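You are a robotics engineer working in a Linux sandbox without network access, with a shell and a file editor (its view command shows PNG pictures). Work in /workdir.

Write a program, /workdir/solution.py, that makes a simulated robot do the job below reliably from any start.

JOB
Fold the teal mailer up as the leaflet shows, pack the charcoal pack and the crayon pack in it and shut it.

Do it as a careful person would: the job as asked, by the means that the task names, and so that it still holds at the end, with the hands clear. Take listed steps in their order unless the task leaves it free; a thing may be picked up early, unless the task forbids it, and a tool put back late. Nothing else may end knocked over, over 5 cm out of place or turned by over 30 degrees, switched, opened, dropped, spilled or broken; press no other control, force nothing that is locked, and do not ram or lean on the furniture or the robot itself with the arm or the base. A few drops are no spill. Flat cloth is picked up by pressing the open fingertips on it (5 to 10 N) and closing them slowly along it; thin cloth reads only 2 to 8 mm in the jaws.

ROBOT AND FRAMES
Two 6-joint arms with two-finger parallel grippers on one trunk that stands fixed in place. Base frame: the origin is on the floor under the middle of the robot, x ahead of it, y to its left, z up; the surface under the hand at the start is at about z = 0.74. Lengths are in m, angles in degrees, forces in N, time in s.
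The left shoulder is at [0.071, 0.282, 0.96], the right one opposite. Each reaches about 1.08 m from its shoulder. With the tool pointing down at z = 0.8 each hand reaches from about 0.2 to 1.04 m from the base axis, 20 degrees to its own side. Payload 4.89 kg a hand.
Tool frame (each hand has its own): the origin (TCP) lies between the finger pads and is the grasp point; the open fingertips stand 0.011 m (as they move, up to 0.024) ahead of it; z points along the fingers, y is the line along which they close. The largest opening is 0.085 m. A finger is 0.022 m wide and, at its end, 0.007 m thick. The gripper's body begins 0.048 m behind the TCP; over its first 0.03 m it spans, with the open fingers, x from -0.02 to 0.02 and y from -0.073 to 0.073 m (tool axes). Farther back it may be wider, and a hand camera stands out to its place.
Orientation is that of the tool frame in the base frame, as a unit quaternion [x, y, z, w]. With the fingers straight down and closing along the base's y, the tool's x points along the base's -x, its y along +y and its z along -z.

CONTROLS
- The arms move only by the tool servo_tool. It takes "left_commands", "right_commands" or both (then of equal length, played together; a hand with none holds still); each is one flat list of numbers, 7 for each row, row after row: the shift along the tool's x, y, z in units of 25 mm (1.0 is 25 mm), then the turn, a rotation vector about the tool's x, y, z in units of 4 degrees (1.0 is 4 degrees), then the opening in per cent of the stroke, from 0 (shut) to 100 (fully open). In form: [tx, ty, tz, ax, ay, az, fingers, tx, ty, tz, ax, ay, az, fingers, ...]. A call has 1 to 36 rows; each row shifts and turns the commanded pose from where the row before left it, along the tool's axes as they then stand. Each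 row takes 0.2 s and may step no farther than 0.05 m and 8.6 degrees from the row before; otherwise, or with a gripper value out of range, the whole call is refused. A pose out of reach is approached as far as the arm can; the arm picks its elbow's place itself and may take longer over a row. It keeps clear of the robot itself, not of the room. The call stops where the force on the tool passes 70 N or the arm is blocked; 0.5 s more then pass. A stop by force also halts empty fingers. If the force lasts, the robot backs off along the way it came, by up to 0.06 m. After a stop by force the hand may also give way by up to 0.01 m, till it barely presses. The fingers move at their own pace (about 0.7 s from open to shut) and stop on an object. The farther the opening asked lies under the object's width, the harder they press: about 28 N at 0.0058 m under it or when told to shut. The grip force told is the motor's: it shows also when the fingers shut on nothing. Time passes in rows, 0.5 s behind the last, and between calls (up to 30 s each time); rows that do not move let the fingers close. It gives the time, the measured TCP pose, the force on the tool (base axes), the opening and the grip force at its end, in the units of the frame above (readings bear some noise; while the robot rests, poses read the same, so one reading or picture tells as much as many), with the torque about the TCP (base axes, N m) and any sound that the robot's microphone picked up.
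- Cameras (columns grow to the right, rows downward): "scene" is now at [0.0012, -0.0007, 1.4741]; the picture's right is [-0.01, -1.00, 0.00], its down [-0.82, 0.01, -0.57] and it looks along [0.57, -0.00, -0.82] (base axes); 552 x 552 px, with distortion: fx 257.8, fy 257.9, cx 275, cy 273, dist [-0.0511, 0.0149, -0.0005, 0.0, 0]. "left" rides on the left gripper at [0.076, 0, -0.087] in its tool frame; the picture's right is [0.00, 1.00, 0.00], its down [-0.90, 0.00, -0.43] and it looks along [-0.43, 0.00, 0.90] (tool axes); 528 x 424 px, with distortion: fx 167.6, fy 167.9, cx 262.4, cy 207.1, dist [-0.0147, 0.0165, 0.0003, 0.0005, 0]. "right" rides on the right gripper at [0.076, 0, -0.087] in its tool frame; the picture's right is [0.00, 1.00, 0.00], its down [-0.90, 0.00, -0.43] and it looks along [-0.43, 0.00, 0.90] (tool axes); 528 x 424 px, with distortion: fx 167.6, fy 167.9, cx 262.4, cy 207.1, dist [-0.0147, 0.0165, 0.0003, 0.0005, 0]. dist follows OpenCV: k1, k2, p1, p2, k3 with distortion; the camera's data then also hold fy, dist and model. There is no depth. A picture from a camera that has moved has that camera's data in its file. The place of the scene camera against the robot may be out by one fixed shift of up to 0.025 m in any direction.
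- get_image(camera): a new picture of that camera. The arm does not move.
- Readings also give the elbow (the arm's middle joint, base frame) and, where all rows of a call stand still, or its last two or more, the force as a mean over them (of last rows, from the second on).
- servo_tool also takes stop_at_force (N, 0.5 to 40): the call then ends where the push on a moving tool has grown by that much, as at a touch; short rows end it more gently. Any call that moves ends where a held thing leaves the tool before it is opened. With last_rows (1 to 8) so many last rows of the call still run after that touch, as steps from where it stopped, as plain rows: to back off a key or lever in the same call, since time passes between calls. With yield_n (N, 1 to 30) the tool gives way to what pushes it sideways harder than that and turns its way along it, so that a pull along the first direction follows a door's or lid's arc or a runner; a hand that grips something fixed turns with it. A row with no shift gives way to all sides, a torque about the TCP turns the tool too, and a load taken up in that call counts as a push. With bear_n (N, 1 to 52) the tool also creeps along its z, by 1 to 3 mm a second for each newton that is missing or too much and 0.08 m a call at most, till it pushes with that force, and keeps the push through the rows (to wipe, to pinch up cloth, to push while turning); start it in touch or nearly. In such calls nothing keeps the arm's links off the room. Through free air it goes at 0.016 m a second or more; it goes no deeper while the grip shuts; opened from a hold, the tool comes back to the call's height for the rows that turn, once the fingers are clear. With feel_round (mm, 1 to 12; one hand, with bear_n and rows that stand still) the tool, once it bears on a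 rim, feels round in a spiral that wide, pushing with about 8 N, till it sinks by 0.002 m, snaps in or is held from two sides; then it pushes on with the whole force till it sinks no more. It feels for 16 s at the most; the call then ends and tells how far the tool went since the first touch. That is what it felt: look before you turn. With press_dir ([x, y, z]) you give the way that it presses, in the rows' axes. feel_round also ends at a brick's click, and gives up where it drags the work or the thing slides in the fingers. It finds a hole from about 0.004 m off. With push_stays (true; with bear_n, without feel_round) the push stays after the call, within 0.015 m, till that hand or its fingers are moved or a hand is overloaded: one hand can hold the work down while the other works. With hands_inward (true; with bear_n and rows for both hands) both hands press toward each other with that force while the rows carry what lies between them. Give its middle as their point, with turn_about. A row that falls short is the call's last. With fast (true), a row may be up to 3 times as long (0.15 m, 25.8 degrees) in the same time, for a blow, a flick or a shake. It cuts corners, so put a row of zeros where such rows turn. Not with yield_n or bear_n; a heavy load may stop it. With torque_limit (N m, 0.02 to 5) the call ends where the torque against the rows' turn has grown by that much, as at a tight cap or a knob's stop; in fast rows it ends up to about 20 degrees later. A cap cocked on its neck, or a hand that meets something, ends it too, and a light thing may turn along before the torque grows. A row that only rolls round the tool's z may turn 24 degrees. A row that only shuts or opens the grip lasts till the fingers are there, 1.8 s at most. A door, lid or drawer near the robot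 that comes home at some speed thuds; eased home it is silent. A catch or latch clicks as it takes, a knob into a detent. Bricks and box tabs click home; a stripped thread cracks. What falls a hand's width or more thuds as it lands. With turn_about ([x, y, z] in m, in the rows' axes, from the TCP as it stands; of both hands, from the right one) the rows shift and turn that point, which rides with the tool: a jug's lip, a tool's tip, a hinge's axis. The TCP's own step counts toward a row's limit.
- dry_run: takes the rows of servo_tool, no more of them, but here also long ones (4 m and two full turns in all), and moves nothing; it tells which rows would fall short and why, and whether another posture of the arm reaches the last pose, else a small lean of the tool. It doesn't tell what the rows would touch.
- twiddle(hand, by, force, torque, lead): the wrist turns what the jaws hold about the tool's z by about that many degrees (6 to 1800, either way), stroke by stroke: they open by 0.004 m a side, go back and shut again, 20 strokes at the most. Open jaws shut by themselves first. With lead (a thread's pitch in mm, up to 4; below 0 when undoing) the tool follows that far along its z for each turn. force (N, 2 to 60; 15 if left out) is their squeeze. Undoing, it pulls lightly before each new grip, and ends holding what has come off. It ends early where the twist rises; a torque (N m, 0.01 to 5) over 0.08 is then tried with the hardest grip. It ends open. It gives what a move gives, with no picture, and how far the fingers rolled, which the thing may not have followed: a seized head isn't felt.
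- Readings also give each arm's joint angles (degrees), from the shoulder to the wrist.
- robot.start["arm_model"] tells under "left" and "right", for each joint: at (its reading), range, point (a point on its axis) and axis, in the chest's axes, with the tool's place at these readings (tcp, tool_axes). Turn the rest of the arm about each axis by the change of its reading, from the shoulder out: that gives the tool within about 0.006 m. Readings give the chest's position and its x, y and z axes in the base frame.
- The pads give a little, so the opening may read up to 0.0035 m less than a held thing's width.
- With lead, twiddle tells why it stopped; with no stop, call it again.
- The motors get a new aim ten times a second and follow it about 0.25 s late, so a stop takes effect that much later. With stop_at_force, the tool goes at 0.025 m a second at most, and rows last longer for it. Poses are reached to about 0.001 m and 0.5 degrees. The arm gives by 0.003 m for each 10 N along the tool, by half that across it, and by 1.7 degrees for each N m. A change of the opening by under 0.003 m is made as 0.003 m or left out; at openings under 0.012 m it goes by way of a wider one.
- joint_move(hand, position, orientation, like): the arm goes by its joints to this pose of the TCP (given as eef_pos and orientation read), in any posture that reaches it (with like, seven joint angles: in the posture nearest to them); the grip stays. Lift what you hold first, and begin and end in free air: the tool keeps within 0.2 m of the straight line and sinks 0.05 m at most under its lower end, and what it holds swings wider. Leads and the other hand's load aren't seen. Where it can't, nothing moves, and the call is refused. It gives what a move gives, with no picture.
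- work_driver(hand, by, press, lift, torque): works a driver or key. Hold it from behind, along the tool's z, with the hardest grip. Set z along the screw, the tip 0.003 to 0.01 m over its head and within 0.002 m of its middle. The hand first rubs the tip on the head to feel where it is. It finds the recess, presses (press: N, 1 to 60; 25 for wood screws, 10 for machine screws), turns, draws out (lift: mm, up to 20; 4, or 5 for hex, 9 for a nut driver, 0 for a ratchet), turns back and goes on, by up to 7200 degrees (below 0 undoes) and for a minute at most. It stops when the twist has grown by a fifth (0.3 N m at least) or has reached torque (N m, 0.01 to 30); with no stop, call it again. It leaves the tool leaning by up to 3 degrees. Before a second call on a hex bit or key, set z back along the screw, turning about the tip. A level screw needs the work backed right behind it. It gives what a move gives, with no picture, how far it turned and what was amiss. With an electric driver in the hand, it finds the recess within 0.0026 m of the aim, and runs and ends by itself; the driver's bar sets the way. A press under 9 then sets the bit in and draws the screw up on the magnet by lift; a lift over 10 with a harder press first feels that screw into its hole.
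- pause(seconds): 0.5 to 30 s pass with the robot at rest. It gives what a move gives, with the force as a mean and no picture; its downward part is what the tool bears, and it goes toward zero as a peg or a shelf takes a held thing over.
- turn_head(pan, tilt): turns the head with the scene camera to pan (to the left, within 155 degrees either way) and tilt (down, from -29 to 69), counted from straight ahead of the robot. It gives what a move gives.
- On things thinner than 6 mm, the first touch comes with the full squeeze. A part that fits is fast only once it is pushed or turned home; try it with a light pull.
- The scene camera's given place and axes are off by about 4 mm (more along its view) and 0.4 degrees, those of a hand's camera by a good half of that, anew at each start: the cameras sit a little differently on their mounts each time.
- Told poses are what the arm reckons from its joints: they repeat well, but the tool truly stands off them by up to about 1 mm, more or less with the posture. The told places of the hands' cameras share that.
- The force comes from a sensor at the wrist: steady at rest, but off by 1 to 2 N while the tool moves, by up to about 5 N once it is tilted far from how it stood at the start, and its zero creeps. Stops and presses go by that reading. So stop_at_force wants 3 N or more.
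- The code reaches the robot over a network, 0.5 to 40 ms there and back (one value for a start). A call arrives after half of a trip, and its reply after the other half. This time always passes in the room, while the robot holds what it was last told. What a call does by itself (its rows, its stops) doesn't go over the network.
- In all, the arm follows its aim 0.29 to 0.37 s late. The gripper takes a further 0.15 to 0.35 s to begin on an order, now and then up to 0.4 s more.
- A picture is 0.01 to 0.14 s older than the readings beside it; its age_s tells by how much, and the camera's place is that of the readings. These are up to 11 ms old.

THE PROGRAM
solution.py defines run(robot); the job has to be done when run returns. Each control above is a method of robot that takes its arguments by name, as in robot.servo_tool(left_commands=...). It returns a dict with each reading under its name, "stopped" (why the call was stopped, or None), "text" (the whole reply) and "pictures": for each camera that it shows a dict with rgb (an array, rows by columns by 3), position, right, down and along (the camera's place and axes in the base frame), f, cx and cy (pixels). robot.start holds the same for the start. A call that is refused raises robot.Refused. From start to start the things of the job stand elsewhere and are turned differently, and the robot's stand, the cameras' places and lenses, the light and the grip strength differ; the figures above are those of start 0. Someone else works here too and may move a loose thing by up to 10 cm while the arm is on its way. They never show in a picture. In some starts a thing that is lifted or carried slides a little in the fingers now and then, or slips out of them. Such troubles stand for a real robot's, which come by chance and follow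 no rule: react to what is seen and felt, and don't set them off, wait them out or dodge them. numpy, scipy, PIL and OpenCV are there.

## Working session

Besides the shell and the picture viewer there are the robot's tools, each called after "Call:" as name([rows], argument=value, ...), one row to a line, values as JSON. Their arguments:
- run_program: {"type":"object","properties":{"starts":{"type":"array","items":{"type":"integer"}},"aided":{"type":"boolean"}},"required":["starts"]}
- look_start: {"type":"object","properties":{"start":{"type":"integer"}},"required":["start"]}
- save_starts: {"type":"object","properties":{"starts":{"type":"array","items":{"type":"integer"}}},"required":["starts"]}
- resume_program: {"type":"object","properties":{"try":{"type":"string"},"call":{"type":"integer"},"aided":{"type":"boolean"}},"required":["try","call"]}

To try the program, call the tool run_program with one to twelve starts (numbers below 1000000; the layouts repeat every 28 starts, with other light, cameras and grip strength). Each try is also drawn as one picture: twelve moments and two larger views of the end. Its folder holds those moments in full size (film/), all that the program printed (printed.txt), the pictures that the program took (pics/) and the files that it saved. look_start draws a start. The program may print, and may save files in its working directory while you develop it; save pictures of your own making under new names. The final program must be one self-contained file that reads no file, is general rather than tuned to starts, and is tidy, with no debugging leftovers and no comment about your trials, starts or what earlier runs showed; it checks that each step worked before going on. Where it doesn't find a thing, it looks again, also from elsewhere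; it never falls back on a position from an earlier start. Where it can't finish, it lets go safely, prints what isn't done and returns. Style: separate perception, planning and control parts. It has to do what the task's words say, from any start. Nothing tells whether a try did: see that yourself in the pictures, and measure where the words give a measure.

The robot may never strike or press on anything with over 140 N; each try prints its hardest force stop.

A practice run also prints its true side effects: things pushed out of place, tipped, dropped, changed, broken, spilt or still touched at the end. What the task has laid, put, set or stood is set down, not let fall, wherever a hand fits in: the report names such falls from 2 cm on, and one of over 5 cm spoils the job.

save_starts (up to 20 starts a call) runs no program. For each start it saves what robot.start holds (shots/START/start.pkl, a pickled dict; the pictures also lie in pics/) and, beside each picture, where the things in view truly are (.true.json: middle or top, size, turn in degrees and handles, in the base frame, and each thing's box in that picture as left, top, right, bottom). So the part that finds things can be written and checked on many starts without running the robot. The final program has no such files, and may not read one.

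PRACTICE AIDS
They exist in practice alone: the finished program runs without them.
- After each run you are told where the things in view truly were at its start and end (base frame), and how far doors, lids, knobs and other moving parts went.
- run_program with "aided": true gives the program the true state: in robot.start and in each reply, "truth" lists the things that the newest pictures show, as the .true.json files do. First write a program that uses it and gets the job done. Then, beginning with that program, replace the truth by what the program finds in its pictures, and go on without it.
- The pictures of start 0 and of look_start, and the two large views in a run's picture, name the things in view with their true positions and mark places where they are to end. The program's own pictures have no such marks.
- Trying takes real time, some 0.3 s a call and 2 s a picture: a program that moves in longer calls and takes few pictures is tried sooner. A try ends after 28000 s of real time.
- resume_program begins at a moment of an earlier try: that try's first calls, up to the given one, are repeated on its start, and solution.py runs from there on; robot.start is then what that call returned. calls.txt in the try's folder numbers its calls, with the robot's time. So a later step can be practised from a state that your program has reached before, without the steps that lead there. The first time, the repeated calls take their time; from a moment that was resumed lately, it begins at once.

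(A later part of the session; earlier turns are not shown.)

Call:
run_program(starts=[1000,1001,1002,1003,1004,1005,1006,1007,1008,1009,1010,1011], aided=false)

```text
start 1000: the program ran to its end; ended at 601 s after 268 calls; force stops 0; side effects: none; picture: runs/061_start1000/film.png
truly, at the start (base frame, m): teal mailer middle [0.68, 0.152, 0.741], turned -104.0 degrees; charcoal pack middle [0.786, 0.478, 0.748], turned 3.0 degrees; teal mailer inside top [0.684, 0.151, 0.743], turned -104.0 degrees; crayon pack middle [0.78, -0.187, 0.748], turned -111.0 degrees; teal mailer left front ear middle [0.628, 0.292, 0.741], turned to -0.0 degrees (shut 90.0, open 0.0); teal mailer left inner wall middle [0.728, 0.351, 0.741], turned to 0.0 degrees (shut 90.0, open 0.0); teal mailer left wall top middle [0.72, 0.317, 0.741], turned to 0.0 degrees (shut 90.0, open 0.0); teal mailer left outer wall middle [0.712, 0.283, 0.741], turned to -0.0 degrees (shut 90.0, open 0.0); teal mailer right inner wall middle [0.632, -0.046, 0.741], turned to 0.0 degrees (shut 90.0, open 0.0); teal mailer right wall top middle [0.641, -0.013, 0.741], turned to 0.0 degrees (shut 90.0, open 0.0); teal mailer left back ear middle [0.791, 0.253, 0.741], turned to 0.0 degrees (shut 90.0, open 0.0); teal mailer right outer wall middle [0.649, 0.021, 0.741], turned to -0.0 degrees (shut 90.0, open 0.0); teal mailer front wall middle [0.597, 0.172, 0.741], turned to 0.0 degrees (shut 90.0, open 0.0); teal mailer right front ear middle [0.57, 0.052, 0.741], turned to -0.0 degrees (shut 90.0, open 0.0); teal mailer right back ear middle [0.733, 0.012, 0.741], turned to 0.0 degrees (shut 90.0, open 0.0); teal mailer back wall middle [0.764, 0.132, 0.741], turned to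 -0.0 degrees (shut 90.0, open 0.0)
truly, at the end (base frame, m): teal mailer middle [0.666, 0.002, 0.741], turned -88.0 degrees; charcoal pack middle [0.666, 0.001, 0.751], turned -87.0 degrees; teal mailer inside top [0.67, 0.002, 0.743], turned -88.0 degrees; crayon pack middle [0.666, 0.004, 0.768], turned -88.0 degrees; teal mailer left wall top middle [0.663, 0.102, 0.804], turned to 93.0 degrees (shut 90.0, open 0.0); teal mailer right wall top middle [0.669, -0.098, 0.804], turned to 92.9 degrees (shut 90.0, open 0.0); teal mailer left outer wall middle [0.662, 0.106, 0.773], turned to 89.6 degrees (shut 90.0, open 0.0); teal mailer right outer wall middle [0.669, -0.101, 0.773], turned to 89.6 degrees (shut 90.0, open 0.0); teal mailer right back ear middle [0.699, -0.097, 0.771], turned to 89.5 degrees (shut 90.0, open 0.0); teal mailer left lid wing middle [0.664, 0.092, 0.779], turned to 94.6 degrees (shut 90.0, open 0.0); teal mailer right lid wing middle [0.67, -0.088, 0.779], turned to 93.1 degrees (shut 90.0, open 0.0); teal mailer left inner wall middle [0.663, 0.099, 0.773], turned to 86.4 degrees (shut 90.0, open 0.0); teal mailer right inner wall middle [0.669, -0.094, 0.773], turned to 86.5 degrees (shut 90.0, open 0.0); teal mailer right front ear middle [0.639, -0.099, 0.772], turned to 89.5 degrees (shut 90.0, open 0.0); teal mailer lid middle [0.666, 0.002, 0.802], turned to 91.3 degrees (shut 90.0, open 0.0); teal mailer back wall middle [0.719, 0.004, 0.773], turned to 91.2 degrees (shut 90.0, open 0.0)
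truly, parts that move: teal mailer left front ear turns from 90 (shut) to 0 (open) degrees: -0 at the start, -5.3 to 150 on the way, 89.5 at the end; teal mailer left inner wall turns from 90 (shut) to 0 (open) degrees: 0 at the start, 0 to 109.8 on the way, 86.4 at the end; teal mailer left wall top turns from 90 (shut) to 0 (open) degrees: 0 at the start, 0 to 98.6 on the way, 93 at the end; teal mailer left outer wall turns from 90 (shut) to 0 (open) degrees: -0 at the start, -0.2 to 90.4 on the way, 89.6 at the end; teal mailer right inner wall turns from 90 (shut) to 0 (open) degrees: 0 at the start, 0 to 110.7 on the way, 86.5 at the end; teal mailer right wall top turns from 90 (shut) to 0 (open) degrees: 0 at the start, 0 to 94.4 on the way, 92.9 at the end; teal mailer left back ear turns from 90 (shut) to 0 (open) degrees: 0 at the start, -33.3 to 147.2 on the way, 89.5 at the end; teal mailer right outer wall turns from 90 (shut) to 0 (open) degrees: -0 at the start, -0 to 90 on the way, 89.6 at the end
The mailer is folded, packed and shut.

start 1001: the program ran to its end; ended at 640 s after 284 calls; force stops 0; side effects: none; picture: runs/061_start1001/film.png
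truly, at the start (base frame, m): teal mailer middle [0.687, 0.109, 0.741], turned 124.0 degrees; charcoal pack middle [0.918, 0.248, 0.748], turned 116.0 degrees; teal mailer inside top [0.684, 0.106, 0.743], turned 124.0 degrees; crayon pack middle [0.734, -0.278, 0.748], turned 100.0 degrees; teal mailer right wall top middle [0.593, 0.25, 0.741], turned to 0.0 degrees (shut 90.0, open 0.0); teal mailer right inner wall middle [0.574, 0.279, 0.741], turned to 0.0 degrees (shut 90.0, open 0.0); teal mailer right outer wall middle [0.613, 0.221, 0.741], turned to -0.0 degrees (shut 90.0, open 0.0); teal mailer right back ear middle [0.549, 0.165, 0.741], turned to 0.0 degrees (shut 90.0, open 0.0); teal mailer right front ear middle [0.689, 0.258, 0.741], turned to -0.0 degrees (shut 90.0, open 0.0); teal mailer right lid wing middle [0.482, 0.111, 0.741], turned to -0.0 degrees (shut 90.0, open 0.0); teal mailer back wall middle [0.616, 0.061, 0.741], turned to -0.0 degrees (shut 90.0, open 0.0); teal mailer front wall middle [0.758, 0.156, 0.741], turned to 0.0 degrees (shut 90.0, open 0.0); teal mailer left lid wing middle [0.609, -0.081, 0.741], turned to 0.0 degrees (shut 90.0, open 0.0); teal mailer lid middle [0.546, 0.015, 0.741], turned to -0.0 degrees (shut 90.0, open 0.0); teal mailer tuck flap middle [0.479, -0.029, 0.741], turned to -0.0 degrees (shut 90.0, open 0.0); teal mailer left back ear middle [0.685, -0.041, 0.741], turned to 0.0 degrees (shut 90.0, open 0.0)
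truly, at the end (base frame, m): teal mailer middle [0.663, -0.003, 0.741], turned -89.0 degrees; charcoal pack middle [0.662, -0.004, 0.751], turned 90.0 degrees; teal mailer inside top [0.667, -0.003, 0.743], turned -89.0 degrees; crayon pack middle [0.663, -0.006, 0.768], turned -90.0 degrees; teal mailer left wall top middle [0.663, 0.097, 0.804], turned to 93.2 degrees (shut 90.0, open 0.0); teal mailer right wall top middle [0.664, -0.104, 0.805], turned to 87.3 degrees (shut 90.0, open 0.0); teal mailer left outer wall middle [0.663, 0.1, 0.773], turned to 89.6 degrees (shut 90.0, open 0.0); teal mailer right back ear middle [0.694, -0.103, 0.771], turned to 89.5 degrees (shut 90.0, open 0.0); teal mailer right outer wall middle [0.664, -0.107, 0.773], turned to 89.6 degrees (shut 90.0, open 0.0); teal mailer left lid wing middle [0.664, 0.087, 0.779], turned to 93.6 degrees (shut 90.0, open 0.0); teal mailer right lid wing middle [0.665, -0.094, 0.779], turned to 93.4 degrees (shut 90.0, open 0.0); teal mailer left inner wall middle [0.663, 0.093, 0.773], turned to 86.2 degrees (shut 90.0, open 0.0); teal mailer right inner wall middle [0.664, -0.1, 0.774], turned to 92.0 degrees (shut 90.0, open 0.0); teal mailer right front ear middle [0.634, -0.104, 0.772], turned to 89.5 degrees (shut 90.0, open 0.0); teal mailer lid middle [0.664, -0.003, 0.802], turned to 91.3 degrees (shut 90.0, open 0.0); teal mailer back wall middle [0.717, -0.003, 0.773], turned to 91.2 degrees (shut 90.0, open 0.0)
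truly, parts that move: teal mailer right wall top turns from 90 (shut) to 0 (open) degrees: 0 at the start, 0 to 87.9 on the way, 87.3 at the end; teal mailer right inner wall turns from 90 (shut) to 0 (open) degrees: 0 at the start, 0 to 110.3 on the way, 92 at the end; teal mailer right outer wall turns from 90 (shut) to 0 (open) degrees: -0 at the start, -0 to 90 on the way, 89.6 at the end; teal mailer right back ear turns from 90 (shut) to 0 (open) degrees: 0 at the start, -32.2 to 147.4 on the way, 89.5 at the end; teal mailer right front ear turns from 90 (shut) to 0 (open) degrees: -0 at the start, -5.5 to 151 on the way, 89.5 at the end; teal mailer right lid wing turns from 90 (shut) to 0 (open) degrees: -0 at the start, -0 to 161.6 on the way, 93.4 at the end; teal mailer back wall turns from 90 (shut) to 0 (open) degrees: -0 at the start, -0.4 to 149.8 on the way, 91.2 at the end; teal mailer front wall turns from 90 (shut) to 0 (open) degrees: 0 at the start, -3 to 137.5 on the way, 89.2 at the end
The mailer is folded, packed and shut.

start 1002: the program ran to its end; ended at 604 s after 268 calls; force stops 0; side effects: none; picture: runs/061_start1002/film.png
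truly, at the start (base frame, m): teal mailer middle [0.628, 0.024, 0.741], turned -19.0 degrees; charcoal pack middle [0.59, 0.372, 0.748], turned -128.0 degrees; teal mailer inside top [0.629, 0.028, 0.743], turned -19.0 degrees; crayon pack middle [0.743, -0.231, 0.748], turned 139.0 degrees; teal mailer right front ear middle [0.717, -0.096, 0.741], turned to -0.0 degrees (shut 90.0, open 0.0); teal mailer left lid wing middle [0.575, 0.223, 0.741], turned to 0.0 degrees (shut 90.0, open 0.0); teal mailer tuck flap middle [0.711, 0.26, 0.741], turned to -0.0 degrees (shut 90.0, open 0.0); teal mailer front wall middle [0.6, -0.056, 0.741], turned to 0.0 degrees (shut 90.0, open 0.0); teal mailer lid middle [0.684, 0.184, 0.741], turned to -0.0 degrees (shut 90.0, open 0.0); teal mailer left back ear middle [0.539, 0.145, 0.741], turned to 0.0 degrees (shut 90.0, open 0.0); teal mailer right outer wall middle [0.755, -0.02, 0.741], turned to -0.0 degrees (shut 90.0, open 0.0); teal mailer right wall top middle [0.788, -0.032, 0.741], turned to 0.0 degrees (shut 90.0, open 0.0); teal mailer left front ear middle [0.483, -0.014, 0.741], turned to -0.0 degrees (shut 90.0, open 0.0); teal mailer right inner wall middle [0.82, -0.043, 0.741], turned to 0.0 degrees (shut 90.0, open 0.0); teal mailer back wall middle [0.656, 0.105, 0.741], turned to -0.0 degrees (shut 90.0, open 0.0); teal mailer right lid wing middle [0.793, 0.146, 0.741], turned to 0.0 degrees (shut 90.0, open 0.0)
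truly, at the end (base frame, m): teal mailer middle [0.567, 0.002, 0.741], turned -87.0 degrees; charcoal pack middle [0.565, 0.004, 0.751], turned 94.0 degrees; teal mailer inside top [0.571, 0.003, 0.743], turned -87.0 degrees; crayon pack middle [0.568, 0.002, 0.768], turned -87.0 degrees; teal mailer right wall top middle [0.572, -0.098, 0.805], turned to 85.9 degrees (shut 90.0, open 0.0); teal mailer left wall top middle [0.561, 0.102, 0.804], turned to 93.4 degrees (shut 90.0, open 0.0); teal mailer right outer wall middle [0.572, -0.101, 0.773], turned to 89.6 degrees (shut 90.0, open 0.0); teal mailer right back ear middle [0.602, -0.096, 0.771], turned to 89.5 degrees (shut 90.0, open 0.0); teal mailer left outer wall middle [0.561, 0.106, 0.773], turned to 89.6 degrees (shut 90.0, open 0.0); teal mailer right inner wall middle [0.572, -0.094, 0.774], turned to 93.4 degrees (shut 90.0, open 0.0); teal mailer right lid wing middle [0.573, -0.088, 0.779], turned to 94.5 degrees (shut 90.0, open 0.0); teal mailer left lid wing middle [0.563, 0.093, 0.779], turned to 93.5 degrees (shut 90.0, open 0.0); teal mailer left inner wall middle [0.561, 0.099, 0.773], turned to 86.0 degrees (shut 90.0, open 0.0); teal mailer right front ear middle [0.542, -0.099, 0.772], turned to 89.5 degrees (shut 90.0, open 0.0); teal mailer lid middle [0.567, 0.002, 0.802], turned to 91.3 degrees (shut 90.0, open 0.0); teal mailer back wall middle [0.62, 0.005, 0.773], turned to 91.2 degrees (shut 90.0, open 0.0)
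truly, parts that move: teal mailer right front ear turns from 90 (shut) to 0 (open) degrees: -0 at the start, -6 to 149.6 on the way, 89.5 at the end; teal mailer left lid wing turns from 90 (shut) to 0 (open) degrees: 0 at the start, 0 to 161.8 on the way, 93.5 at the end; teal mailer tuck flap turns from 90 (shut) to 0 (open) degrees: -0 at the start, -0 to 131.6 on the way, 88.3 at the end; teal mailer front wall turns from 90 (shut) to 0 (open) degrees: 0 at the start, -3.3 to 137.8 on the way, 89.2 at the end; teal mailer lid turns from 90 (shut) to 0 (open) degrees: -0 at the start, -66.2 to 91.3 on the way, 91.3 at the end; teal mailer left back ear turns from 90 (shut) to 0 (open) degrees: 0 at the start, -34.1 to 147.6 on the way, 89.5 at the end; teal mailer right outer wall turns from 90 (shut) to 0 (open) degrees: -0 at the start, -0 to 90 on the way, 89.6 at the end; teal mailer right wall top turns from 90 (shut) to 0 (open) degrees: 0 at the start, 0 to 87.4 on the way, 85.9 at the end
The mailer is folded, packed and shut.

start 1003: the program ran to its end; ended at 612 s after 272 calls; force stops 0; side effects: none; picture: runs/061_start1003/film.png
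truly, at the start (base frame, m): teal mailer middle [0.767, 0.049, 0.741], turned -143.0 degrees; charcoal pack middle [0.653, 0.44, 0.748], turned 120.0 degrees; teal mailer inside top [0.769, 0.046, 0.743], turned -143.0 degrees; crayon pack middle [0.657, -0.245, 0.748], turned 90.0 degrees; teal mailer right inner wall middle [0.604, -0.074, 0.741], turned to 0.0 degrees (shut 90.0, open 0.0); teal mailer right wall top middle [0.631, -0.054, 0.741], turned to 0.0 degrees (shut 90.0, open 0.0); teal mailer left front ear middle [0.814, 0.191, 0.741], turned to -0.0 degrees (shut 90.0, open 0.0); teal mailer right outer wall middle [0.659, -0.032, 0.741], turned to -0.0 degrees (shut 90.0, open 0.0); teal mailer right back ear middle [0.719, -0.093, 0.741], turned to 0.0 degrees (shut 90.0, open 0.0); teal mailer front wall middle [0.715, 0.117, 0.741], turned to 0.0 degrees (shut 90.0, open 0.0); teal mailer right lid wing middle [0.778, -0.156, 0.741], turned to 0.0 degrees (shut 90.0, open 0.0); teal mailer right front ear middle [0.617, 0.041, 0.741], turned to -0.0 degrees (shut 90.0, open 0.0); teal mailer left outer wall middle [0.874, 0.131, 0.741], turned to -0.0 degrees (shut 90.0, open 0.0); teal mailer left wall top middle [0.902, 0.152, 0.741], turned to 0.0 degrees (shut 90.0, open 0.0); teal mailer left inner wall middle [0.929, 0.173, 0.741], turned to 0.0 degrees (shut 90.0, open 0.0); teal mailer back wall middle [0.818, -0.019, 0.741], turned to -0.0 degrees (shut 90.0, open 0.0)
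truly, at the end (base frame, m): teal mailer middle [0.66, 0.0, 0.741], turned -90.0 degrees; charcoal pack middle [0.659, -0.002, 0.751], turned 90.0 degrees; teal mailer inside top [0.664, 0.0, 0.743], turned -90.0 degrees; teal mailer right wall top middle [0.66, -0.101, 0.804], turned to 92.9 degrees (shut 90.0, open 0.0); teal mailer left wall top middle [0.659, 0.1, 0.804], turned to 93.5 degrees (shut 90.0, open 0.0); teal mailer right back ear middle [0.69, -0.1, 0.771], turned to 89.5 degrees (shut 90.0, open 0.0); teal mailer right outer wall middle [0.66, -0.104, 0.773], turned to 89.6 degrees (shut 90.0, open 0.0); teal mailer left outer wall middle [0.659, 0.103, 0.773], turned to 89.6 degrees (shut 90.0, open 0.0); teal mailer right lid wing middle [0.661, -0.091, 0.779], turned to 94.3 degrees (shut 90.0, open 0.0); teal mailer right inner wall middle [0.66, -0.097, 0.773], turned to 86.4 degrees (shut 90.0, open 0.0); teal mailer left lid wing middle [0.66, 0.091, 0.779], turned to 92.6 degrees (shut 90.0, open 0.0); teal mailer left inner wall middle [0.659, 0.096, 0.773], turned to 85.9 degrees (shut 90.0, open 0.0); teal mailer right front ear middle [0.63, -0.101, 0.772], turned to 89.5 degrees (shut 90.0, open 0.0); teal mailer lid middle [0.66, 0.0, 0.802], turned to 91.3 degrees (shut 90.0, open 0.0); teal mailer back wall middle [0.713, 0.0, 0.773], turned to 91.2 degrees (shut 90.0, open 0.0); teal mailer tuck flap middle [0.608, -0.001, 0.772], turned to 88.3 degrees (shut 90.0, open 0.0)
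truly, parts that move: teal mailer right inner wall turns from 90 (shut) to 0 (open) degrees: 0 at the start, 0 to 109.6 on the way, 86.4 at the end; teal mailer right wall top turns from 90 (shut) to 0 (open) degrees: 0 at the start, 0 to 93.6 on the way, 92.9 at the end; teal mailer left front ear turns from 90 (shut) to 0 (open) degrees: -0 at the start, -4.6 to 148.6 on the way, 89.5 at the end; teal mailer right outer wall turns from 90 (shut) to 0 (open) degrees: -0 at the start, -0 to 90 on the way, 89.6 at the end; teal mailer right back ear turns from 90 (shut) to 0 (open) degrees: 0 at the start, -38.5 to 149.5 on the way, 89.5 at the end; teal mailer front wall turns from 90 (shut) to 0 (open) degrees: 0 at the start, -3 to 137.1 on the way, 89.2 at the end; teal mailer right lid wing turns from 90 (shut) to 0 (open) degrees: 0 at the start, 0 to 162 on the way, 94.3 at the end; teal mailer right front ear turns from 90 (shut) to 0 (open) degrees: -0 at the start, -4.6 to 150.4 on the way, 89.5 at the end
The mailer is folded, packed and shut.

start 1004: the program ran to its end; ended at 622 s after 286 calls; force stops 0; side effects: none; picture: runs/061_start1004/film.png
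truly, at the start (base frame, m): teal mailer middle [0.686, 0.015, 0.741], turned -86.0 degrees; charcoal pack middle [0.746, 0.404, 0.748], turned 44.0 degrees; teal mailer inside top [0.69, 0.015, 0.743], turned -86.0 degrees; crayon pack middle [0.819, -0.168, 0.748], turned 76.0 degrees; teal mailer right inner wall middle [0.699, -0.189, 0.741], turned to 0.0 degrees (shut 90.0, open 0.0); teal mailer right wall top middle [0.697, -0.155, 0.741], turned to 0.0 degrees (shut 90.0, open 0.0); teal mailer right outer wall middle [0.695, -0.12, 0.741], turned to -0.0 degrees (shut 90.0, open 0.0); teal mailer right front ear middle [0.61, -0.114, 0.741], turned to -0.0 degrees (shut 90.0, open 0.0); teal mailer right back ear middle [0.778, -0.103, 0.741], turned to 0.0 degrees (shut 90.0, open 0.0); teal mailer left inner wall middle [0.672, 0.219, 0.741], turned to 0.0 degrees (shut 90.0, open 0.0); teal mailer left wall top middle [0.674, 0.184, 0.741], turned to 0.0 degrees (shut 90.0, open 0.0); teal mailer right lid wing middle [0.863, -0.089, 0.741], turned to 0.0 degrees (shut 90.0, open 0.0); teal mailer left outer wall middle [0.677, 0.15, 0.741], turned to -0.0 degrees (shut 90.0, open 0.0); teal mailer front wall middle [0.601, 0.009, 0.741], turned to 0.0 degrees (shut 90.0, open 0.0); teal mailer left front ear middle [0.593, 0.133, 0.741], turned to -0.0 degrees (shut 90.0, open 0.0); teal mailer back wall middle [0.771, 0.021, 0.741], turned to -0.0 degrees (shut 90.0, open 0.0)
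truly, at the end (base frame, m): teal mailer middle [0.659, 0.002, 0.741], turned -89.0 degrees; charcoal pack middle [0.659, 0.001, 0.751], turned -88.0 degrees; teal mailer inside top [0.663, 0.002, 0.743], turned -89.0 degrees; crayon pack middle [0.658, 0.001, 0.768], turned 91.0 degrees; teal mailer left wall top middle [0.656, 0.102, 0.804], turned to 93.3 degrees (shut 90.0, open 0.0); teal mailer right wall top middle [0.661, -0.098, 0.804], turned to 92.5 degrees (shut 90.0, open 0.0); teal mailer left outer wall middle [0.656, 0.105, 0.773], turned to 89.6 degrees (shut 90.0, open 0.0); teal mailer right outer wall middle [0.661, -0.102, 0.773], turned to 89.6 degrees (shut 90.0, open 0.0); teal mailer right back ear middle [0.691, -0.098, 0.771], turned to 89.5 degrees (shut 90.0, open 0.0); teal mailer left lid wing middle [0.657, 0.092, 0.779], turned to 94.4 degrees (shut 90.0, open 0.0); teal mailer left inner wall middle [0.656, 0.098, 0.773], turned to 86.0 degrees (shut 90.0, open 0.0); teal mailer right lid wing middle [0.662, -0.089, 0.779], turned to 93.1 degrees (shut 90.0, open 0.0); teal mailer right inner wall middle [0.661, -0.095, 0.773], turned to 86.8 degrees (shut 90.0, open 0.0); teal mailer right front ear middle [0.63, -0.099, 0.772], turned to 89.5 degrees (shut 90.0, open 0.0); teal mailer lid middle [0.659, 0.002, 0.802], turned to 91.3 degrees (shut 90.0, open 0.0); teal mailer back wall middle [0.712, 0.003, 0.773], turned to 91.1 degrees (shut 90.0, open 0.0)
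truly, parts that move: teal mailer right inner wall turns from 90 (shut) to 0 (open) degrees: 0 at the start, 0 to 110.5 on the way, 86.8 at the end; teal mailer right wall top turns from 90 (shut) to 0 (open) degrees: 0 at the start, -0.1 to 93.6 on the way, 92.5 at the end; teal mailer right outer wall turns from 90 (shut) to 0 (open) degrees: -0 at the start, -0 to 90 on the way, 89.6 at the end; teal mailer right front ear turns from 90 (shut) to 0 (open) degrees: -0 at the start, -5.9 to 152.7 on the way, 89.5 at the end; teal mailer right back ear turns from 90 (shut) to 0 (open) degrees: 0 at the start, -41.1 to 148.6 on the way, 89.5 at the end; teal mailer left inner wall turns from 90 (shut) to 0 (open) degrees: 0 at the start, 0 to 110.1 on the way, 86 at the end; teal mailer left wall top turns from 90 (shut) to 0 (open) degrees: 0 at the start, -0.1 to 98.5 on the way, 93.3 at the end; teal mailer right lid wing turns from 90 (shut) to 0 (open) degrees: 0 at the start, 0 to 161 on the way, 93.1 at the end
Backing off: the charcoal pack is not in the mailer yet (it is not between the jaws).
The mailer is folded, packed and shut.

start 1005: the program ran to its end; ended at 600 s after 266 calls; force stops 0; side effects: none; picture: runs/061_start1005/film.png
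truly, at the start (base frame, m): teal mailer middle [0.556, 0.207, 0.741], turned -99.0 degrees; charcoal pack middle [0.728, 0.503, 0.748], turned -82.0 degrees; teal mailer inside top [0.56, 0.207, 0.743], turned -99.0 degrees; crayon pack middle [0.503, -0.148, 0.748], turned 176.0 degrees; teal mailer right inner wall middle [0.524, 0.006, 0.741], turned to 0.0 degrees (shut 90.0, open 0.0); teal mailer right wall top middle [0.529, 0.039, 0.741], turned to 0.0 degrees (shut 90.0, open 0.0); teal mailer left inner wall middle [0.587, 0.409, 0.741], turned to 0.0 degrees (shut 90.0, open 0.0); teal mailer left wall top middle [0.582, 0.375, 0.741], turned to 0.0 degrees (shut 90.0, open 0.0); teal mailer right outer wall middle [0.535, 0.074, 0.741], turned to -0.0 degrees (shut 90.0, open 0.0); teal mailer right back ear middle [0.619, 0.072, 0.741], turned to 0.0 degrees (shut 90.0, open 0.0); teal mailer left outer wall middle [0.577, 0.341, 0.741], turned to -0.0 degrees (shut 90.0, open 0.0); teal mailer left back ear middle [0.658, 0.316, 0.741], turned to 0.0 degrees (shut 90.0, open 0.0); teal mailer right front ear middle [0.453, 0.098, 0.741], turned to -0.0 degrees (shut 90.0, open 0.0); teal mailer right lid wing middle [0.705, 0.067, 0.741], turned to 0.0 degrees (shut 90.0, open 0.0); teal mailer left front ear middle [0.492, 0.343, 0.741], turned to -0.0 degrees (shut 90.0, open 0.0); teal mailer left lid wing middle [0.741, 0.295, 0.741], turned to 0.0 degrees (shut 90.0, open 0.0)
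truly, at the end (base frame, m): teal mailer middle [0.548, -0.004, 0.741], turned -92.0 degrees; charcoal pack middle [0.548, -0.005, 0.751], turned -92.0 degrees; teal mailer inside top [0.552, -0.004, 0.743], turned -92.0 degrees; teal mailer left wall top middle [0.551, 0.096, 0.804], turned to 92.4 degrees (shut 90.0, open 0.0); teal mailer right wall top middle [0.545, -0.104, 0.804], turned to 91.9 degrees (shut 90.0, open 0.0); teal mailer left outer wall middle [0.551, 0.099, 0.773], turned to 89.6 degrees (shut 90.0, open 0.0); teal mailer right back ear middle [0.575, -0.105, 0.771], turned to 89.5 degrees (shut 90.0, open 0.0); teal mailer right outer wall middle [0.545, -0.108, 0.773], turned to 89.6 degrees (shut 90.0, open 0.0); teal mailer left lid wing middle [0.552, 0.086, 0.779], turned to 94.3 degrees (shut 90.0, open 0.0); teal mailer left inner wall middle [0.551, 0.092, 0.773], turned to 86.9 degrees (shut 90.0, open 0.0); teal mailer right lid wing middle [0.547, -0.094, 0.779], turned to 95.3 degrees (shut 90.0, open 0.0); teal mailer right inner wall middle [0.546, -0.1, 0.773], turned to 87.4 degrees (shut 90.0, open 0.0); teal mailer right front ear middle [0.515, -0.103, 0.772], turned to 89.5 degrees (shut 90.0, open 0.0); teal mailer lid middle [0.548, -0.004, 0.802], turned to 91.3 degrees (shut 90.0, open 0.0); teal mailer back wall middle [0.602, -0.006, 0.773], turned to 91.2 degrees (shut 90.0, open 0.0); teal mailer tuck flap middle [0.497, -0.003, 0.772], turned to 88.3 degrees (shut 90.0, open 0.0)
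truly, parts that move: teal mailer right inner wall turns from 90 (shut) to 0 (open) degrees: 0 at the start, 0 to 110.5 on the way, 87.4 at the end; teal mailer right wall top turns from 90 (shut) to 0 (open) degrees: 0 at the start, 0 to 93 on the way, 91.9 at the end; teal mailer left inner wall turns from 90 (shut) to 0 (open) degrees: 0 at the start, 0 to 110.1 on the way, 86.9 at the end; teal mailer left wall top turns from 90 (shut) to 0 (open) degrees: 0 at the start, 0 to 99 on the way, 92.4 at the end; teal mailer right outer wall turns from 90 (shut) to 0 (open) degrees: -0 at the start, -0 to 90 on the way, 89.6 at the end; teal mailer right back ear turns from 90 (shut) to 0 (open) degrees: 0 at the start, -34.5 to 147 on the way, 89.5 at the end; teal mailer left outer wall turns from 90 (shut) to 0 (open) degrees: -0 at the start, -0.2 to 90.3 on the way, 89.6 at the end; teal mailer left back ear turns from 90 (shut) to 0 (open) degrees: 0 at the start, -34.5 to 146.9 on the way, 89.5 at the end
The mailer is folded, packed and shut.

start 1006: the program ran to its end; ended at 657 s after 296 calls; force stops 0; side effects: none; picture: runs/061_start1006/film.png
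truly, at the start (base frame, m): teal mailer middle [0.557, -0.003, 0.741], turned -113.0 degrees; charcoal pack middle [0.551, 0.402, 0.748], turned 169.0 degrees; teal mailer inside top [0.561, -0.005, 0.743], turned -113.0 degrees; crayon pack middle [0.603, -0.279, 0.748], turned -86.0 degrees; teal mailer left inner wall middle [0.637, 0.185, 0.741], turned to 0.0 degrees (shut 90.0, open 0.0); teal mailer right lid wing middle [0.668, -0.175, 0.741], turned to 0.0 degrees (shut 90.0, open 0.0); teal mailer left wall top middle [0.624, 0.153, 0.741], turned to 0.0 degrees (shut 90.0, open 0.0); teal mailer left front ear middle [0.528, 0.144, 0.741], turned to -0.0 degrees (shut 90.0, open 0.0); teal mailer left outer wall middle [0.61, 0.121, 0.741], turned to -0.0 degrees (shut 90.0, open 0.0); teal mailer right back ear middle [0.586, -0.15, 0.741], turned to 0.0 degrees (shut 90.0, open 0.0); teal mailer lid middle [0.713, -0.069, 0.741], turned to -0.0 degrees (shut 90.0, open 0.0); teal mailer tuck flap middle [0.787, -0.101, 0.741], turned to -0.0 degrees (shut 90.0, open 0.0); teal mailer right wall top middle [0.491, -0.159, 0.741], turned to 0.0 degrees (shut 90.0, open 0.0); teal mailer right outer wall middle [0.504, -0.127, 0.741], turned to -0.0 degrees (shut 90.0, open 0.0); teal mailer left back ear middle [0.683, 0.078, 0.741], turned to 0.0 degrees (shut 90.0, open 0.0); teal mailer back wall middle [0.636, -0.036, 0.741], turned to -0.0 degrees (shut 90.0, open 0.0)
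truly, at the end (base frame, m): teal mailer middle [0.547, -0.003, 0.741], turned -94.0 degrees; charcoal pack middle [0.546, -0.002, 0.751], turned 85.0 degrees; teal mailer inside top [0.551, -0.004, 0.743], turned -94.0 degrees; crayon pack middle [0.546, -0.005, 0.768], turned 85.0 degrees; teal mailer left wall top middle [0.554, 0.097, 0.804], turned to 94.2 degrees (shut 90.0, open 0.0); teal mailer right wall top middle [0.54, -0.103, 0.804], turned to 92.3 degrees (shut 90.0, open 0.0); teal mailer left outer wall middle [0.554, 0.1, 0.773], turned to 89.6 degrees (shut 90.0, open 0.0); teal mailer left lid wing middle [0.554, 0.087, 0.779], turned to 92.6 degrees (shut 90.0, open 0.0); teal mailer left inner wall middle [0.553, 0.093, 0.773], turned to 85.2 degrees (shut 90.0, open 0.0); teal mailer right back ear middle [0.57, -0.105, 0.771], turned to 89.5 degrees (shut 90.0, open 0.0); teal mailer right outer wall middle [0.54, -0.107, 0.773], turned to 89.6 degrees (shut 90.0, open 0.0); teal mailer right lid wing middle [0.542, -0.094, 0.779], turned to 93.6 degrees (shut 90.0, open 0.0); teal mailer right inner wall middle [0.54, -0.1, 0.773], turned to 87.0 degrees (shut 90.0, open 0.0); teal mailer right front ear middle [0.51, -0.101, 0.772], turned to 89.5 degrees (shut 90.0, open 0.0); teal mailer lid middle [0.547, -0.003, 0.802], turned to 91.4 degrees (shut 90.0, open 0.0); teal mailer back wall middle [0.6, -0.007, 0.773], turned to 91.1 degrees (shut 90.0, open 0.0)
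truly, parts that move: teal mailer left inner wall turns from 90 (shut) to 0 (open) degrees: 0 at the start, 0 to 100.9 on the way, 85.2 at the end; teal mailer right lid wing turns from 90 (shut) to 0 (open) degrees: 0 at the start, 0 to 160.8 on the way, 93.6 at the end; teal mailer left wall top turns from 90 (shut) to 0 (open) degrees: 0 at the start, 0 to 99 on the way, 94.2 at the end; teal mailer left front ear turns from 90 (shut) to 0 (open) degrees: -0 at the start, -6 to 147.5 on the way, 89.5 at the end; teal mailer left outer wall turns from 90 (shut) to 0 (open) degrees: -0 at the start, -0.1 to 90.3 on the way, 89.6 at the end; teal mailer right back ear turns from 90 (shut) to 0 (open) degrees: 0 at the start, -36.6 to 146.5 on the way, 89.5 at the end; teal mailer lid turns from 90 (shut) to 0 (open) degrees: -0 at the start, -65.2 to 91.4 on the way, 91.4 at the end; teal mailer tuck flap turns from 90 (shut) to 0 (open) degrees: -0 at the start, -0 to 131.5 on the way, 88.2 at the end
Backing off: the crayon pack is not out of the way yet (it is not between the jaws).
The mailer is folded, packed and shut.

start 1007: the program ran to its end; ended at 711 s after 315 calls; force stops 0; side effects: none; picture: runs/061_start1007/film.png
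truly, at the start (base frame, m): teal mailer middle [0.718, -0.045, 0.741], turned -135.0 degrees; charcoal pack middle [0.778, 0.259, 0.748], turned 48.0 degrees; teal mailer inside top [0.721, -0.048, 0.743], turned -135.0 degrees; crayon pack middle [0.751, -0.346, 0.748], turned 83.0 degrees; teal mailer right inner wall middle [0.575, -0.19, 0.741], turned to 0.0 degrees (shut 90.0, open 0.0); teal mailer right wall top middle [0.599, -0.166, 0.741], turned to 0.0 degrees (shut 90.0, open 0.0); teal mailer right outer wall middle [0.623, -0.141, 0.741], turned to -0.0 degrees (shut 90.0, open 0.0); teal mailer right back ear middle [0.691, -0.192, 0.741], turned to 0.0 degrees (shut 90.0, open 0.0); teal mailer right front ear middle [0.571, -0.074, 0.741], turned to -0.0 degrees (shut 90.0, open 0.0); teal mailer right lid wing middle [0.758, -0.246, 0.741], turned to 0.0 degrees (shut 90.0, open 0.0); teal mailer back wall middle [0.779, -0.105, 0.741], turned to -0.0 degrees (shut 90.0, open 0.0)
truly, at the end (base frame, m): teal mailer middle [0.664, 0.0, 0.741], turned -89.0 degrees; charcoal pack middle [0.663, 0.001, 0.751], turned -89.0 degrees; teal mailer inside top [0.668, 0.0, 0.743], turned -89.0 degrees; crayon pack middle [0.665, -0.003, 0.768], turned 91.0 degrees; teal mailer right wall top middle [0.665, -0.1, 0.804], turned to 93.1 degrees (shut 90.0, open 0.0); teal mailer left wall top middle [0.662, 0.1, 0.804], turned to 93.3 degrees (shut 90.0, open 0.0); teal mailer right back ear middle [0.695, -0.1, 0.771], turned to 89.5 degrees (shut 90.0, open 0.0); teal mailer left outer wall middle [0.662, 0.103, 0.773], turned to 89.6 degrees (shut 90.0, open 0.0); teal mailer right outer wall middle [0.665, -0.104, 0.773], turned to 89.6 degrees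 (shut 90.0, open 0.0); teal mailer right lid wing middle [0.666, -0.091, 0.779], turned to 93.7 degrees (shut 90.0, open 0.0); teal mailer left lid wing middle [0.663, 0.09, 0.779], turned to 93.9 degrees (shut 90.0, open 0.0); teal mailer right inner wall middle [0.665, -0.096, 0.773], turned to 86.2 degrees (shut 90.0, open 0.0); teal mailer left inner wall middle [0.662, 0.096, 0.773], turned to 86.0 degrees (shut 90.0, open 0.0); teal mailer right front ear middle [0.635, -0.101, 0.772], turned to 89.5 degrees (shut 90.0, open 0.0); teal mailer lid middle [0.664, 0.0, 0.802], turned to 91.3 degrees (shut 90.0, open 0.0); teal mailer back wall middle [0.717, 0.001, 0.773], turned to 91.2 degrees (shut 90.0, open 0.0)
truly, parts that move: teal mailer right inner wall turns from 90 (shut) to 0 (open) degrees: 0 at the start, 0 to 117.5 on the way, 86.2 at the end; teal mailer right wall top turns from 90 (shut) to 0 (open) degrees: 0 at the start, 0 to 93.9 on the way, 93.1 at the end; teal mailer right outer wall turns from 90 (shut) to 0 (open) degrees: -0 at the start, -0.1 to 90.3 on the way, 89.6 at the end; teal mailer right back ear turns from 90 (shut) to 0 (open) degrees: 0 at the start, -35.2 to 147.1 on the way, 89.5 at the end; teal mailer right front ear turns from 90 (shut) to 0 (open) degrees: -0 at the start, -4.7 to 148.6 on the way, 89.5 at the end; teal mailer right lid wing turns from 90 (shut) to 0 (open) degrees: 0 at the start, -1.4 to 161.9 on the way, 93.7 at the end; teal mailer back wall turns from 90 (shut) to 0 (open) degrees: -0 at the start, -0.5 to 150.7 on the way, 91.2 at the end; teal mailer lid turns from 90 (shut) to 0 (open) degrees: -0 at the start, -65.2 to 91.4 on the way, 91.3 at the end
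Backing off: the right side wall is not locked yet (stopped in row 8 (right hand): the force on the tool changed by as much as was asked; the commanded pose now lies on the row's line, as far along as the tool got).
The mailer is folded, packed and shut.

start 1008: the program ran to its end; ended at 604 s after 269 calls; force stops 0; side effects: none; picture: runs/061_start1008/film.png
truly, at the start (base frame, m): teal mailer middle [0.58, -0.016, 0.741], turned -84.0 degrees; charcoal pack middle [0.652, 0.329, 0.748], turned 64.0 degrees; teal mailer inside top [0.584, -0.016, 0.743], turned -84.0 degrees; crayon pack middle [0.484, -0.329, 0.748], turned 147.0 degrees; teal mailer right inner wall middle [0.602, -0.219, 0.741], turned to 0.0 degrees (shut 90.0, open 0.0); teal mailer left inner wall middle [0.559, 0.187, 0.741], turned to 0.0 degrees (shut 90.0, open 0.0); teal mailer left wall top middle [0.563, 0.153, 0.741], turned to 0.0 degrees (shut 90.0, open 0.0); teal mailer right wall top middle [0.598, -0.185, 0.741], turned to 0.0 degrees (shut 90.0, open 0.0); teal mailer left outer wall middle [0.566, 0.118, 0.741], turned to -0.0 degrees (shut 90.0, open 0.0); teal mailer left front ear middle [0.484, 0.098, 0.741], turned to -0.0 degrees (shut 90.0, open 0.0); teal mailer right outer wall middle [0.595, -0.15, 0.741], turned to -0.0 degrees (shut 90.0, open 0.0); teal mailer right front ear middle [0.51, -0.148, 0.741], turned to -0.0 degrees (shut 90.0, open 0.0); teal mailer left back ear middle [0.651, 0.116, 0.741], turned to 0.0 degrees (shut 90.0, open 0.0); teal mailer right back ear middle [0.677, -0.13, 0.741], turned to 0.0 degrees (shut 90.0, open 0.0); teal mailer front wall middle [0.496, -0.025, 0.741], turned to 0.0 degrees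 (shut 90.0, open 0.0); teal mailer left lid wing middle [0.737, 0.116, 0.741], turned to 0.0 degrees (shut 90.0, open 0.0)
truly, at the end (base frame, m): teal mailer middle [0.545, -0.002, 0.741], turned -92.0 degrees; charcoal pack middle [0.544, 0.0, 0.751], turned -92.0 degrees; teal mailer inside top [0.549, -0.002, 0.743], turned -92.0 degrees; teal mailer right wall top middle [0.542, -0.102, 0.804], turned to 92.3 degrees (shut 90.0, open 0.0); teal mailer left wall top middle [0.548, 0.098, 0.804], turned to 93.2 degrees (shut 90.0, open 0.0); teal mailer right back ear middle [0.572, -0.103, 0.771], turned to 89.5 degrees (shut 90.0, open 0.0); teal mailer right outer wall middle [0.542, -0.106, 0.773], turned to 89.6 degrees (shut 90.0, open 0.0); teal mailer left outer wall middle [0.548, 0.101, 0.773], turned to 89.6 degrees (shut 90.0, open 0.0); teal mailer right lid wing middle [0.544, -0.093, 0.779], turned to 93.0 degrees (shut 90.0, open 0.0); teal mailer right inner wall middle [0.542, -0.098, 0.773], turned to 87.0 degrees (shut 90.0, open 0.0); teal mailer left lid wing middle [0.549, 0.089, 0.779], turned to 92.3 degrees (shut 90.0, open 0.0); teal mailer left inner wall middle [0.548, 0.094, 0.773], turned to 86.2 degrees (shut 90.0, open 0.0); teal mailer right front ear middle [0.512, -0.101, 0.772], turned to 89.5 degrees (shut 90.0, open 0.0); teal mailer lid middle [0.545, -0.002, 0.802], turned to 91.4 degrees (shut 90.0, open 0.0); teal mailer back wall middle [0.598, -0.004, 0.773], turned to 91.1 degrees (shut 90.0, open 0.0); teal mailer tuck flap middle [0.494, -0.001, 0.772], turned to 88.2 degrees (shut 90.0, open 0.0)
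truly, parts that move: teal mailer right inner wall turns from 90 (shut) to 0 (open) degrees: 0 at the start, 0 to 110.4 on the way, 87 at the end; teal mailer left inner wall turns from 90 (shut) to 0 (open) degrees: 0 at the start, 0 to 108.8 on the way, 86.2 at the end; teal mailer left wall top turns from 90 (shut) to 0 (open) degrees: 0 at the start, 0 to 98.9 on the way, 93.2 at the end; teal mailer right wall top turns from 90 (shut) to 0 (open) degrees: 0 at the start, 0 to 93.2 on the way, 92.3 at the end; teal mailer left outer wall turns from 90 (shut) to 0 (open) degrees: -0 at the start, -0.1 to 90.3 on the way, 89.6 at the end; teal mailer left front ear turns from 90 (shut) to 0 (open) degrees: -0 at the start, -5.5 to 148 on the way, 89.5 at the end; teal mailer right outer wall turns from 90 (shut) to 0 (open) degrees: -0 at the start, -0 to 90.1 on the way, 89.6 at the end; teal mailer right front ear turns from 90 (shut) to 0 (open) degrees: -0 at the start, -5.5 to 151.1 on the way, 89.5 at the end
The mailer is folded, packed and shut.

start 1009: the program ran to its end; ended at 636 s after 290 calls; force stops 0; side effects: none; picture: runs/061_start1009/film.png
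truly, at the start (base frame, m): teal mailer middle [0.692, 0.167, 0.741], turned -157.0 degrees; charcoal pack middle [0.704, 0.512, 0.748], turned -69.0 degrees; teal mailer inside top [0.694, 0.164, 0.743], turned -157.0 degrees; crayon pack middle [0.573, -0.203, 0.748], turned -119.0 degrees; teal mailer right lid wing middle [0.652, -0.034, 0.741], turned to 0.0 degrees (shut 90.0, open 0.0); teal mailer right back ear middle [0.611, 0.041, 0.741], turned to 0.0 degrees (shut 90.0, open 0.0); teal mailer right inner wall middle [0.504, 0.087, 0.741], turned to -0.0 degrees (shut 90.0, open 0.0); teal mailer right wall top middle [0.536, 0.101, 0.741], turned to -0.0 degrees (shut 90.0, open 0.0); teal mailer right outer wall middle [0.568, 0.114, 0.741], turned to -0.0 degrees (shut 90.0, open 0.0); teal mailer front wall middle [0.659, 0.246, 0.741], turned to 0.0 degrees (shut 90.0, open 0.0); teal mailer right front ear middle [0.545, 0.196, 0.741], turned to -0.0 degrees (shut 90.0, open 0.0); teal mailer lid middle [0.758, 0.011, 0.741], turned to -0.0 degrees (shut 90.0, open 0.0); teal mailer back wall middle [0.726, 0.088, 0.741], turned to -0.0 degrees (shut 90.0, open 0.0); teal mailer tuck flap middle [0.79, -0.062, 0.741], turned to -0.0 degrees (shut 90.0, open 0.0); teal mailer left front ear middle [0.773, 0.293, 0.741], turned to -0.0 degrees (shut 90.0, open 0.0)
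truly, at the end (base frame, m): teal mailer middle [0.621, 0.002, 0.741], turned -88.0 degrees; charcoal pack middle [0.62, -0.001, 0.751], turned -88.0 degrees; teal mailer inside top [0.625, 0.002, 0.743], turned -88.0 degrees; teal mailer left wall top middle [0.618, 0.102, 0.804], turned to 94.1 degrees (shut 90.0, open 0.0); teal mailer right wall top middle [0.624, -0.099, 0.805], turned to 86.8 degrees (shut 90.0, open 0.0); teal mailer left outer wall middle [0.618, 0.105, 0.773], turned to 89.6 degrees (shut 90.0, open 0.0); teal mailer right outer wall middle [0.624, -0.102, 0.773], turned to 89.6 degrees (shut 90.0, open 0.0); teal mailer right back ear middle [0.653, -0.097, 0.771], turned to 89.5 degrees (shut 90.0, open 0.0); teal mailer left lid wing middle [0.619, 0.092, 0.779], turned to 95.1 degrees (shut 90.0, open 0.0); teal mailer left inner wall middle [0.618, 0.098, 0.773], turned to 85.2 degrees (shut 90.0, open 0.0); teal mailer right lid wing middle [0.625, -0.089, 0.779], turned to 93.8 degrees (shut 90.0, open 0.0); teal mailer right inner wall middle [0.624, -0.095, 0.774], turned to 92.5 degrees (shut 90.0, open 0.0); teal mailer right front ear middle [0.593, -0.099, 0.772], turned to 89.5 degrees (shut 90.0, open 0.0); teal mailer lid middle [0.621, 0.002, 0.802], turned to 91.4 degrees (shut 90.0, open 0.0); teal mailer back wall middle [0.674, 0.003, 0.773], turned to 91.1 degrees (shut 90.0, open 0.0); teal mailer tuck flap middle [0.569, 0.0, 0.772], turned to 88.2 degrees (shut 90.0, open 0.0)
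truly, parts that move: teal mailer right lid wing turns from 90 (shut) to 0 (open) degrees: 0 at the start, 0 to 162.4 on the way, 93.8 at the end; teal mailer right back ear turns from 90 (shut) to 0 (open) degrees: 0 at the start, -31.3 to 149.5 on the way, 89.5 at the end; teal mailer right inner wall turns from 90 (shut) to 0 (open) degrees: -0 at the start, -0 to 110.1 on the way, 92.5 at the end; teal mailer right wall top turns from 90 (shut) to 0 (open) degrees: -0 at the start, -0 to 87.5 on the way, 86.8 at the end; teal mailer right outer wall turns from 90 (shut) to 0 (open) degrees: -0 at the start, -0 to 90 on the way, 89.6 at the end; teal mailer front wall turns from 90 (shut) to 0 (open) degrees: 0 at the start, -3.1 to 138 on the way, 89.3 at the end; teal mailer right front ear turns from 90 (shut) to 0 (open) degrees: -0 at the start, -6.4 to 150 on the way, 89.5 at the end; teal mailer lid turns from 90 (shut) to 0 (open) degrees: -0 at the start, -65.9 to 91.4 on the way, 91.4 at the end
Backing off: the crayon pack is not in the mailer yet (it is not between the jaws).
The mailer is folded, packed and shut.

start 1010: the program ran to its end; ended at 709 s after 325 calls; force stops 0; side effects: none; picture: runs/061_start1010/film.png
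truly, at the start (base frame, m): teal mailer middle [0.624, 0.071, 0.741], turned -57.0 degrees; charcoal pack middle [0.79, 0.397, 0.748], turned 35.0 degrees; teal mailer inside top [0.627, 0.074, 0.743], turned -57.0 degrees; crayon pack middle [0.74, -0.225, 0.748], turned 50.0 degrees; teal mailer right front ear middle [0.62, -0.078, 0.741], turned to -0.0 degrees (shut 90.0, open 0.0); teal mailer front wall middle [0.552, 0.025, 0.741], turned to 0.0 degrees (shut 90.0, open 0.0); teal mailer right outer wall middle [0.697, -0.042, 0.741], turned to -0.0 degrees (shut 90.0, open 0.0); teal mailer right wall top middle [0.716, -0.071, 0.741], turned to 0.0 degrees (shut 90.0, open 0.0); teal mailer left lid wing middle [0.704, 0.26, 0.741], turned to 0.0 degrees (shut 90.0, open 0.0); teal mailer right inner wall middle [0.734, -0.1, 0.741], turned to 0.0 degrees (shut 90.0, open 0.0); teal mailer left back ear middle [0.627, 0.221, 0.741], turned to 0.0 degrees (shut 90.0, open 0.0); teal mailer left inner wall middle [0.513, 0.243, 0.741], turned to 0.0 degrees (shut 90.0, open 0.0); teal mailer left wall top middle [0.532, 0.214, 0.741], turned to 0.0 degrees (shut 90.0, open 0.0); teal mailer left outer wall middle [0.551, 0.185, 0.741], turned to -0.0 degrees (shut 90.0, open 0.0); teal mailer right back ear middle [0.762, 0.013, 0.741], turned to 0.0 degrees (shut 90.0, open 0.0); teal mailer left front ear middle [0.486, 0.13, 0.741], turned to -0.0 degrees (shut 90.0, open 0.0)
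truly, at the end (base frame, m): teal mailer middle [0.611, -0.001, 0.741], turned -92.0 degrees; charcoal pack middle [0.611, -0.001, 0.751], turned -91.0 degrees; teal mailer inside top [0.615, -0.001, 0.743], turned -92.0 degrees; crayon pack middle [0.611, -0.002, 0.768], turned -92.0 degrees; teal mailer left wall top middle [0.614, 0.1, 0.804], turned to 93.3 degrees (shut 90.0, open 0.0); teal mailer right wall top middle [0.608, -0.101, 0.804], turned to 91.9 degrees (shut 90.0, open 0.0); teal mailer left outer wall middle [0.614, 0.103, 0.773], turned to 89.6 degrees (shut 90.0, open 0.0); teal mailer right back ear middle [0.637, -0.102, 0.771], turned to 89.5 degrees (shut 90.0, open 0.0); teal mailer right outer wall middle [0.608, -0.104, 0.773], turned to 89.6 degrees (shut 90.0, open 0.0); teal mailer left lid wing middle [0.615, 0.09, 0.779], turned to 94.1 degrees (shut 90.0, open 0.0); teal mailer left inner wall middle [0.614, 0.096, 0.773], turned to 86.1 degrees (shut 90.0, open 0.0); teal mailer right lid wing middle [0.609, -0.091, 0.779], turned to 94.7 degrees (shut 90.0, open 0.0); teal mailer right inner wall middle [0.608, -0.097, 0.773], turned to 87.5 degrees (shut 90.0, open 0.0); teal mailer right front ear middle [0.577, -0.1, 0.772], turned to 89.5 degrees (shut 90.0, open 0.0); teal mailer lid middle [0.611, -0.001, 0.802], turned to 91.3 degrees (shut 90.0, open 0.0); teal mailer back wall middle [0.664, -0.002, 0.773], turned to 91.2 degrees (shut 90.0, open 0.0)
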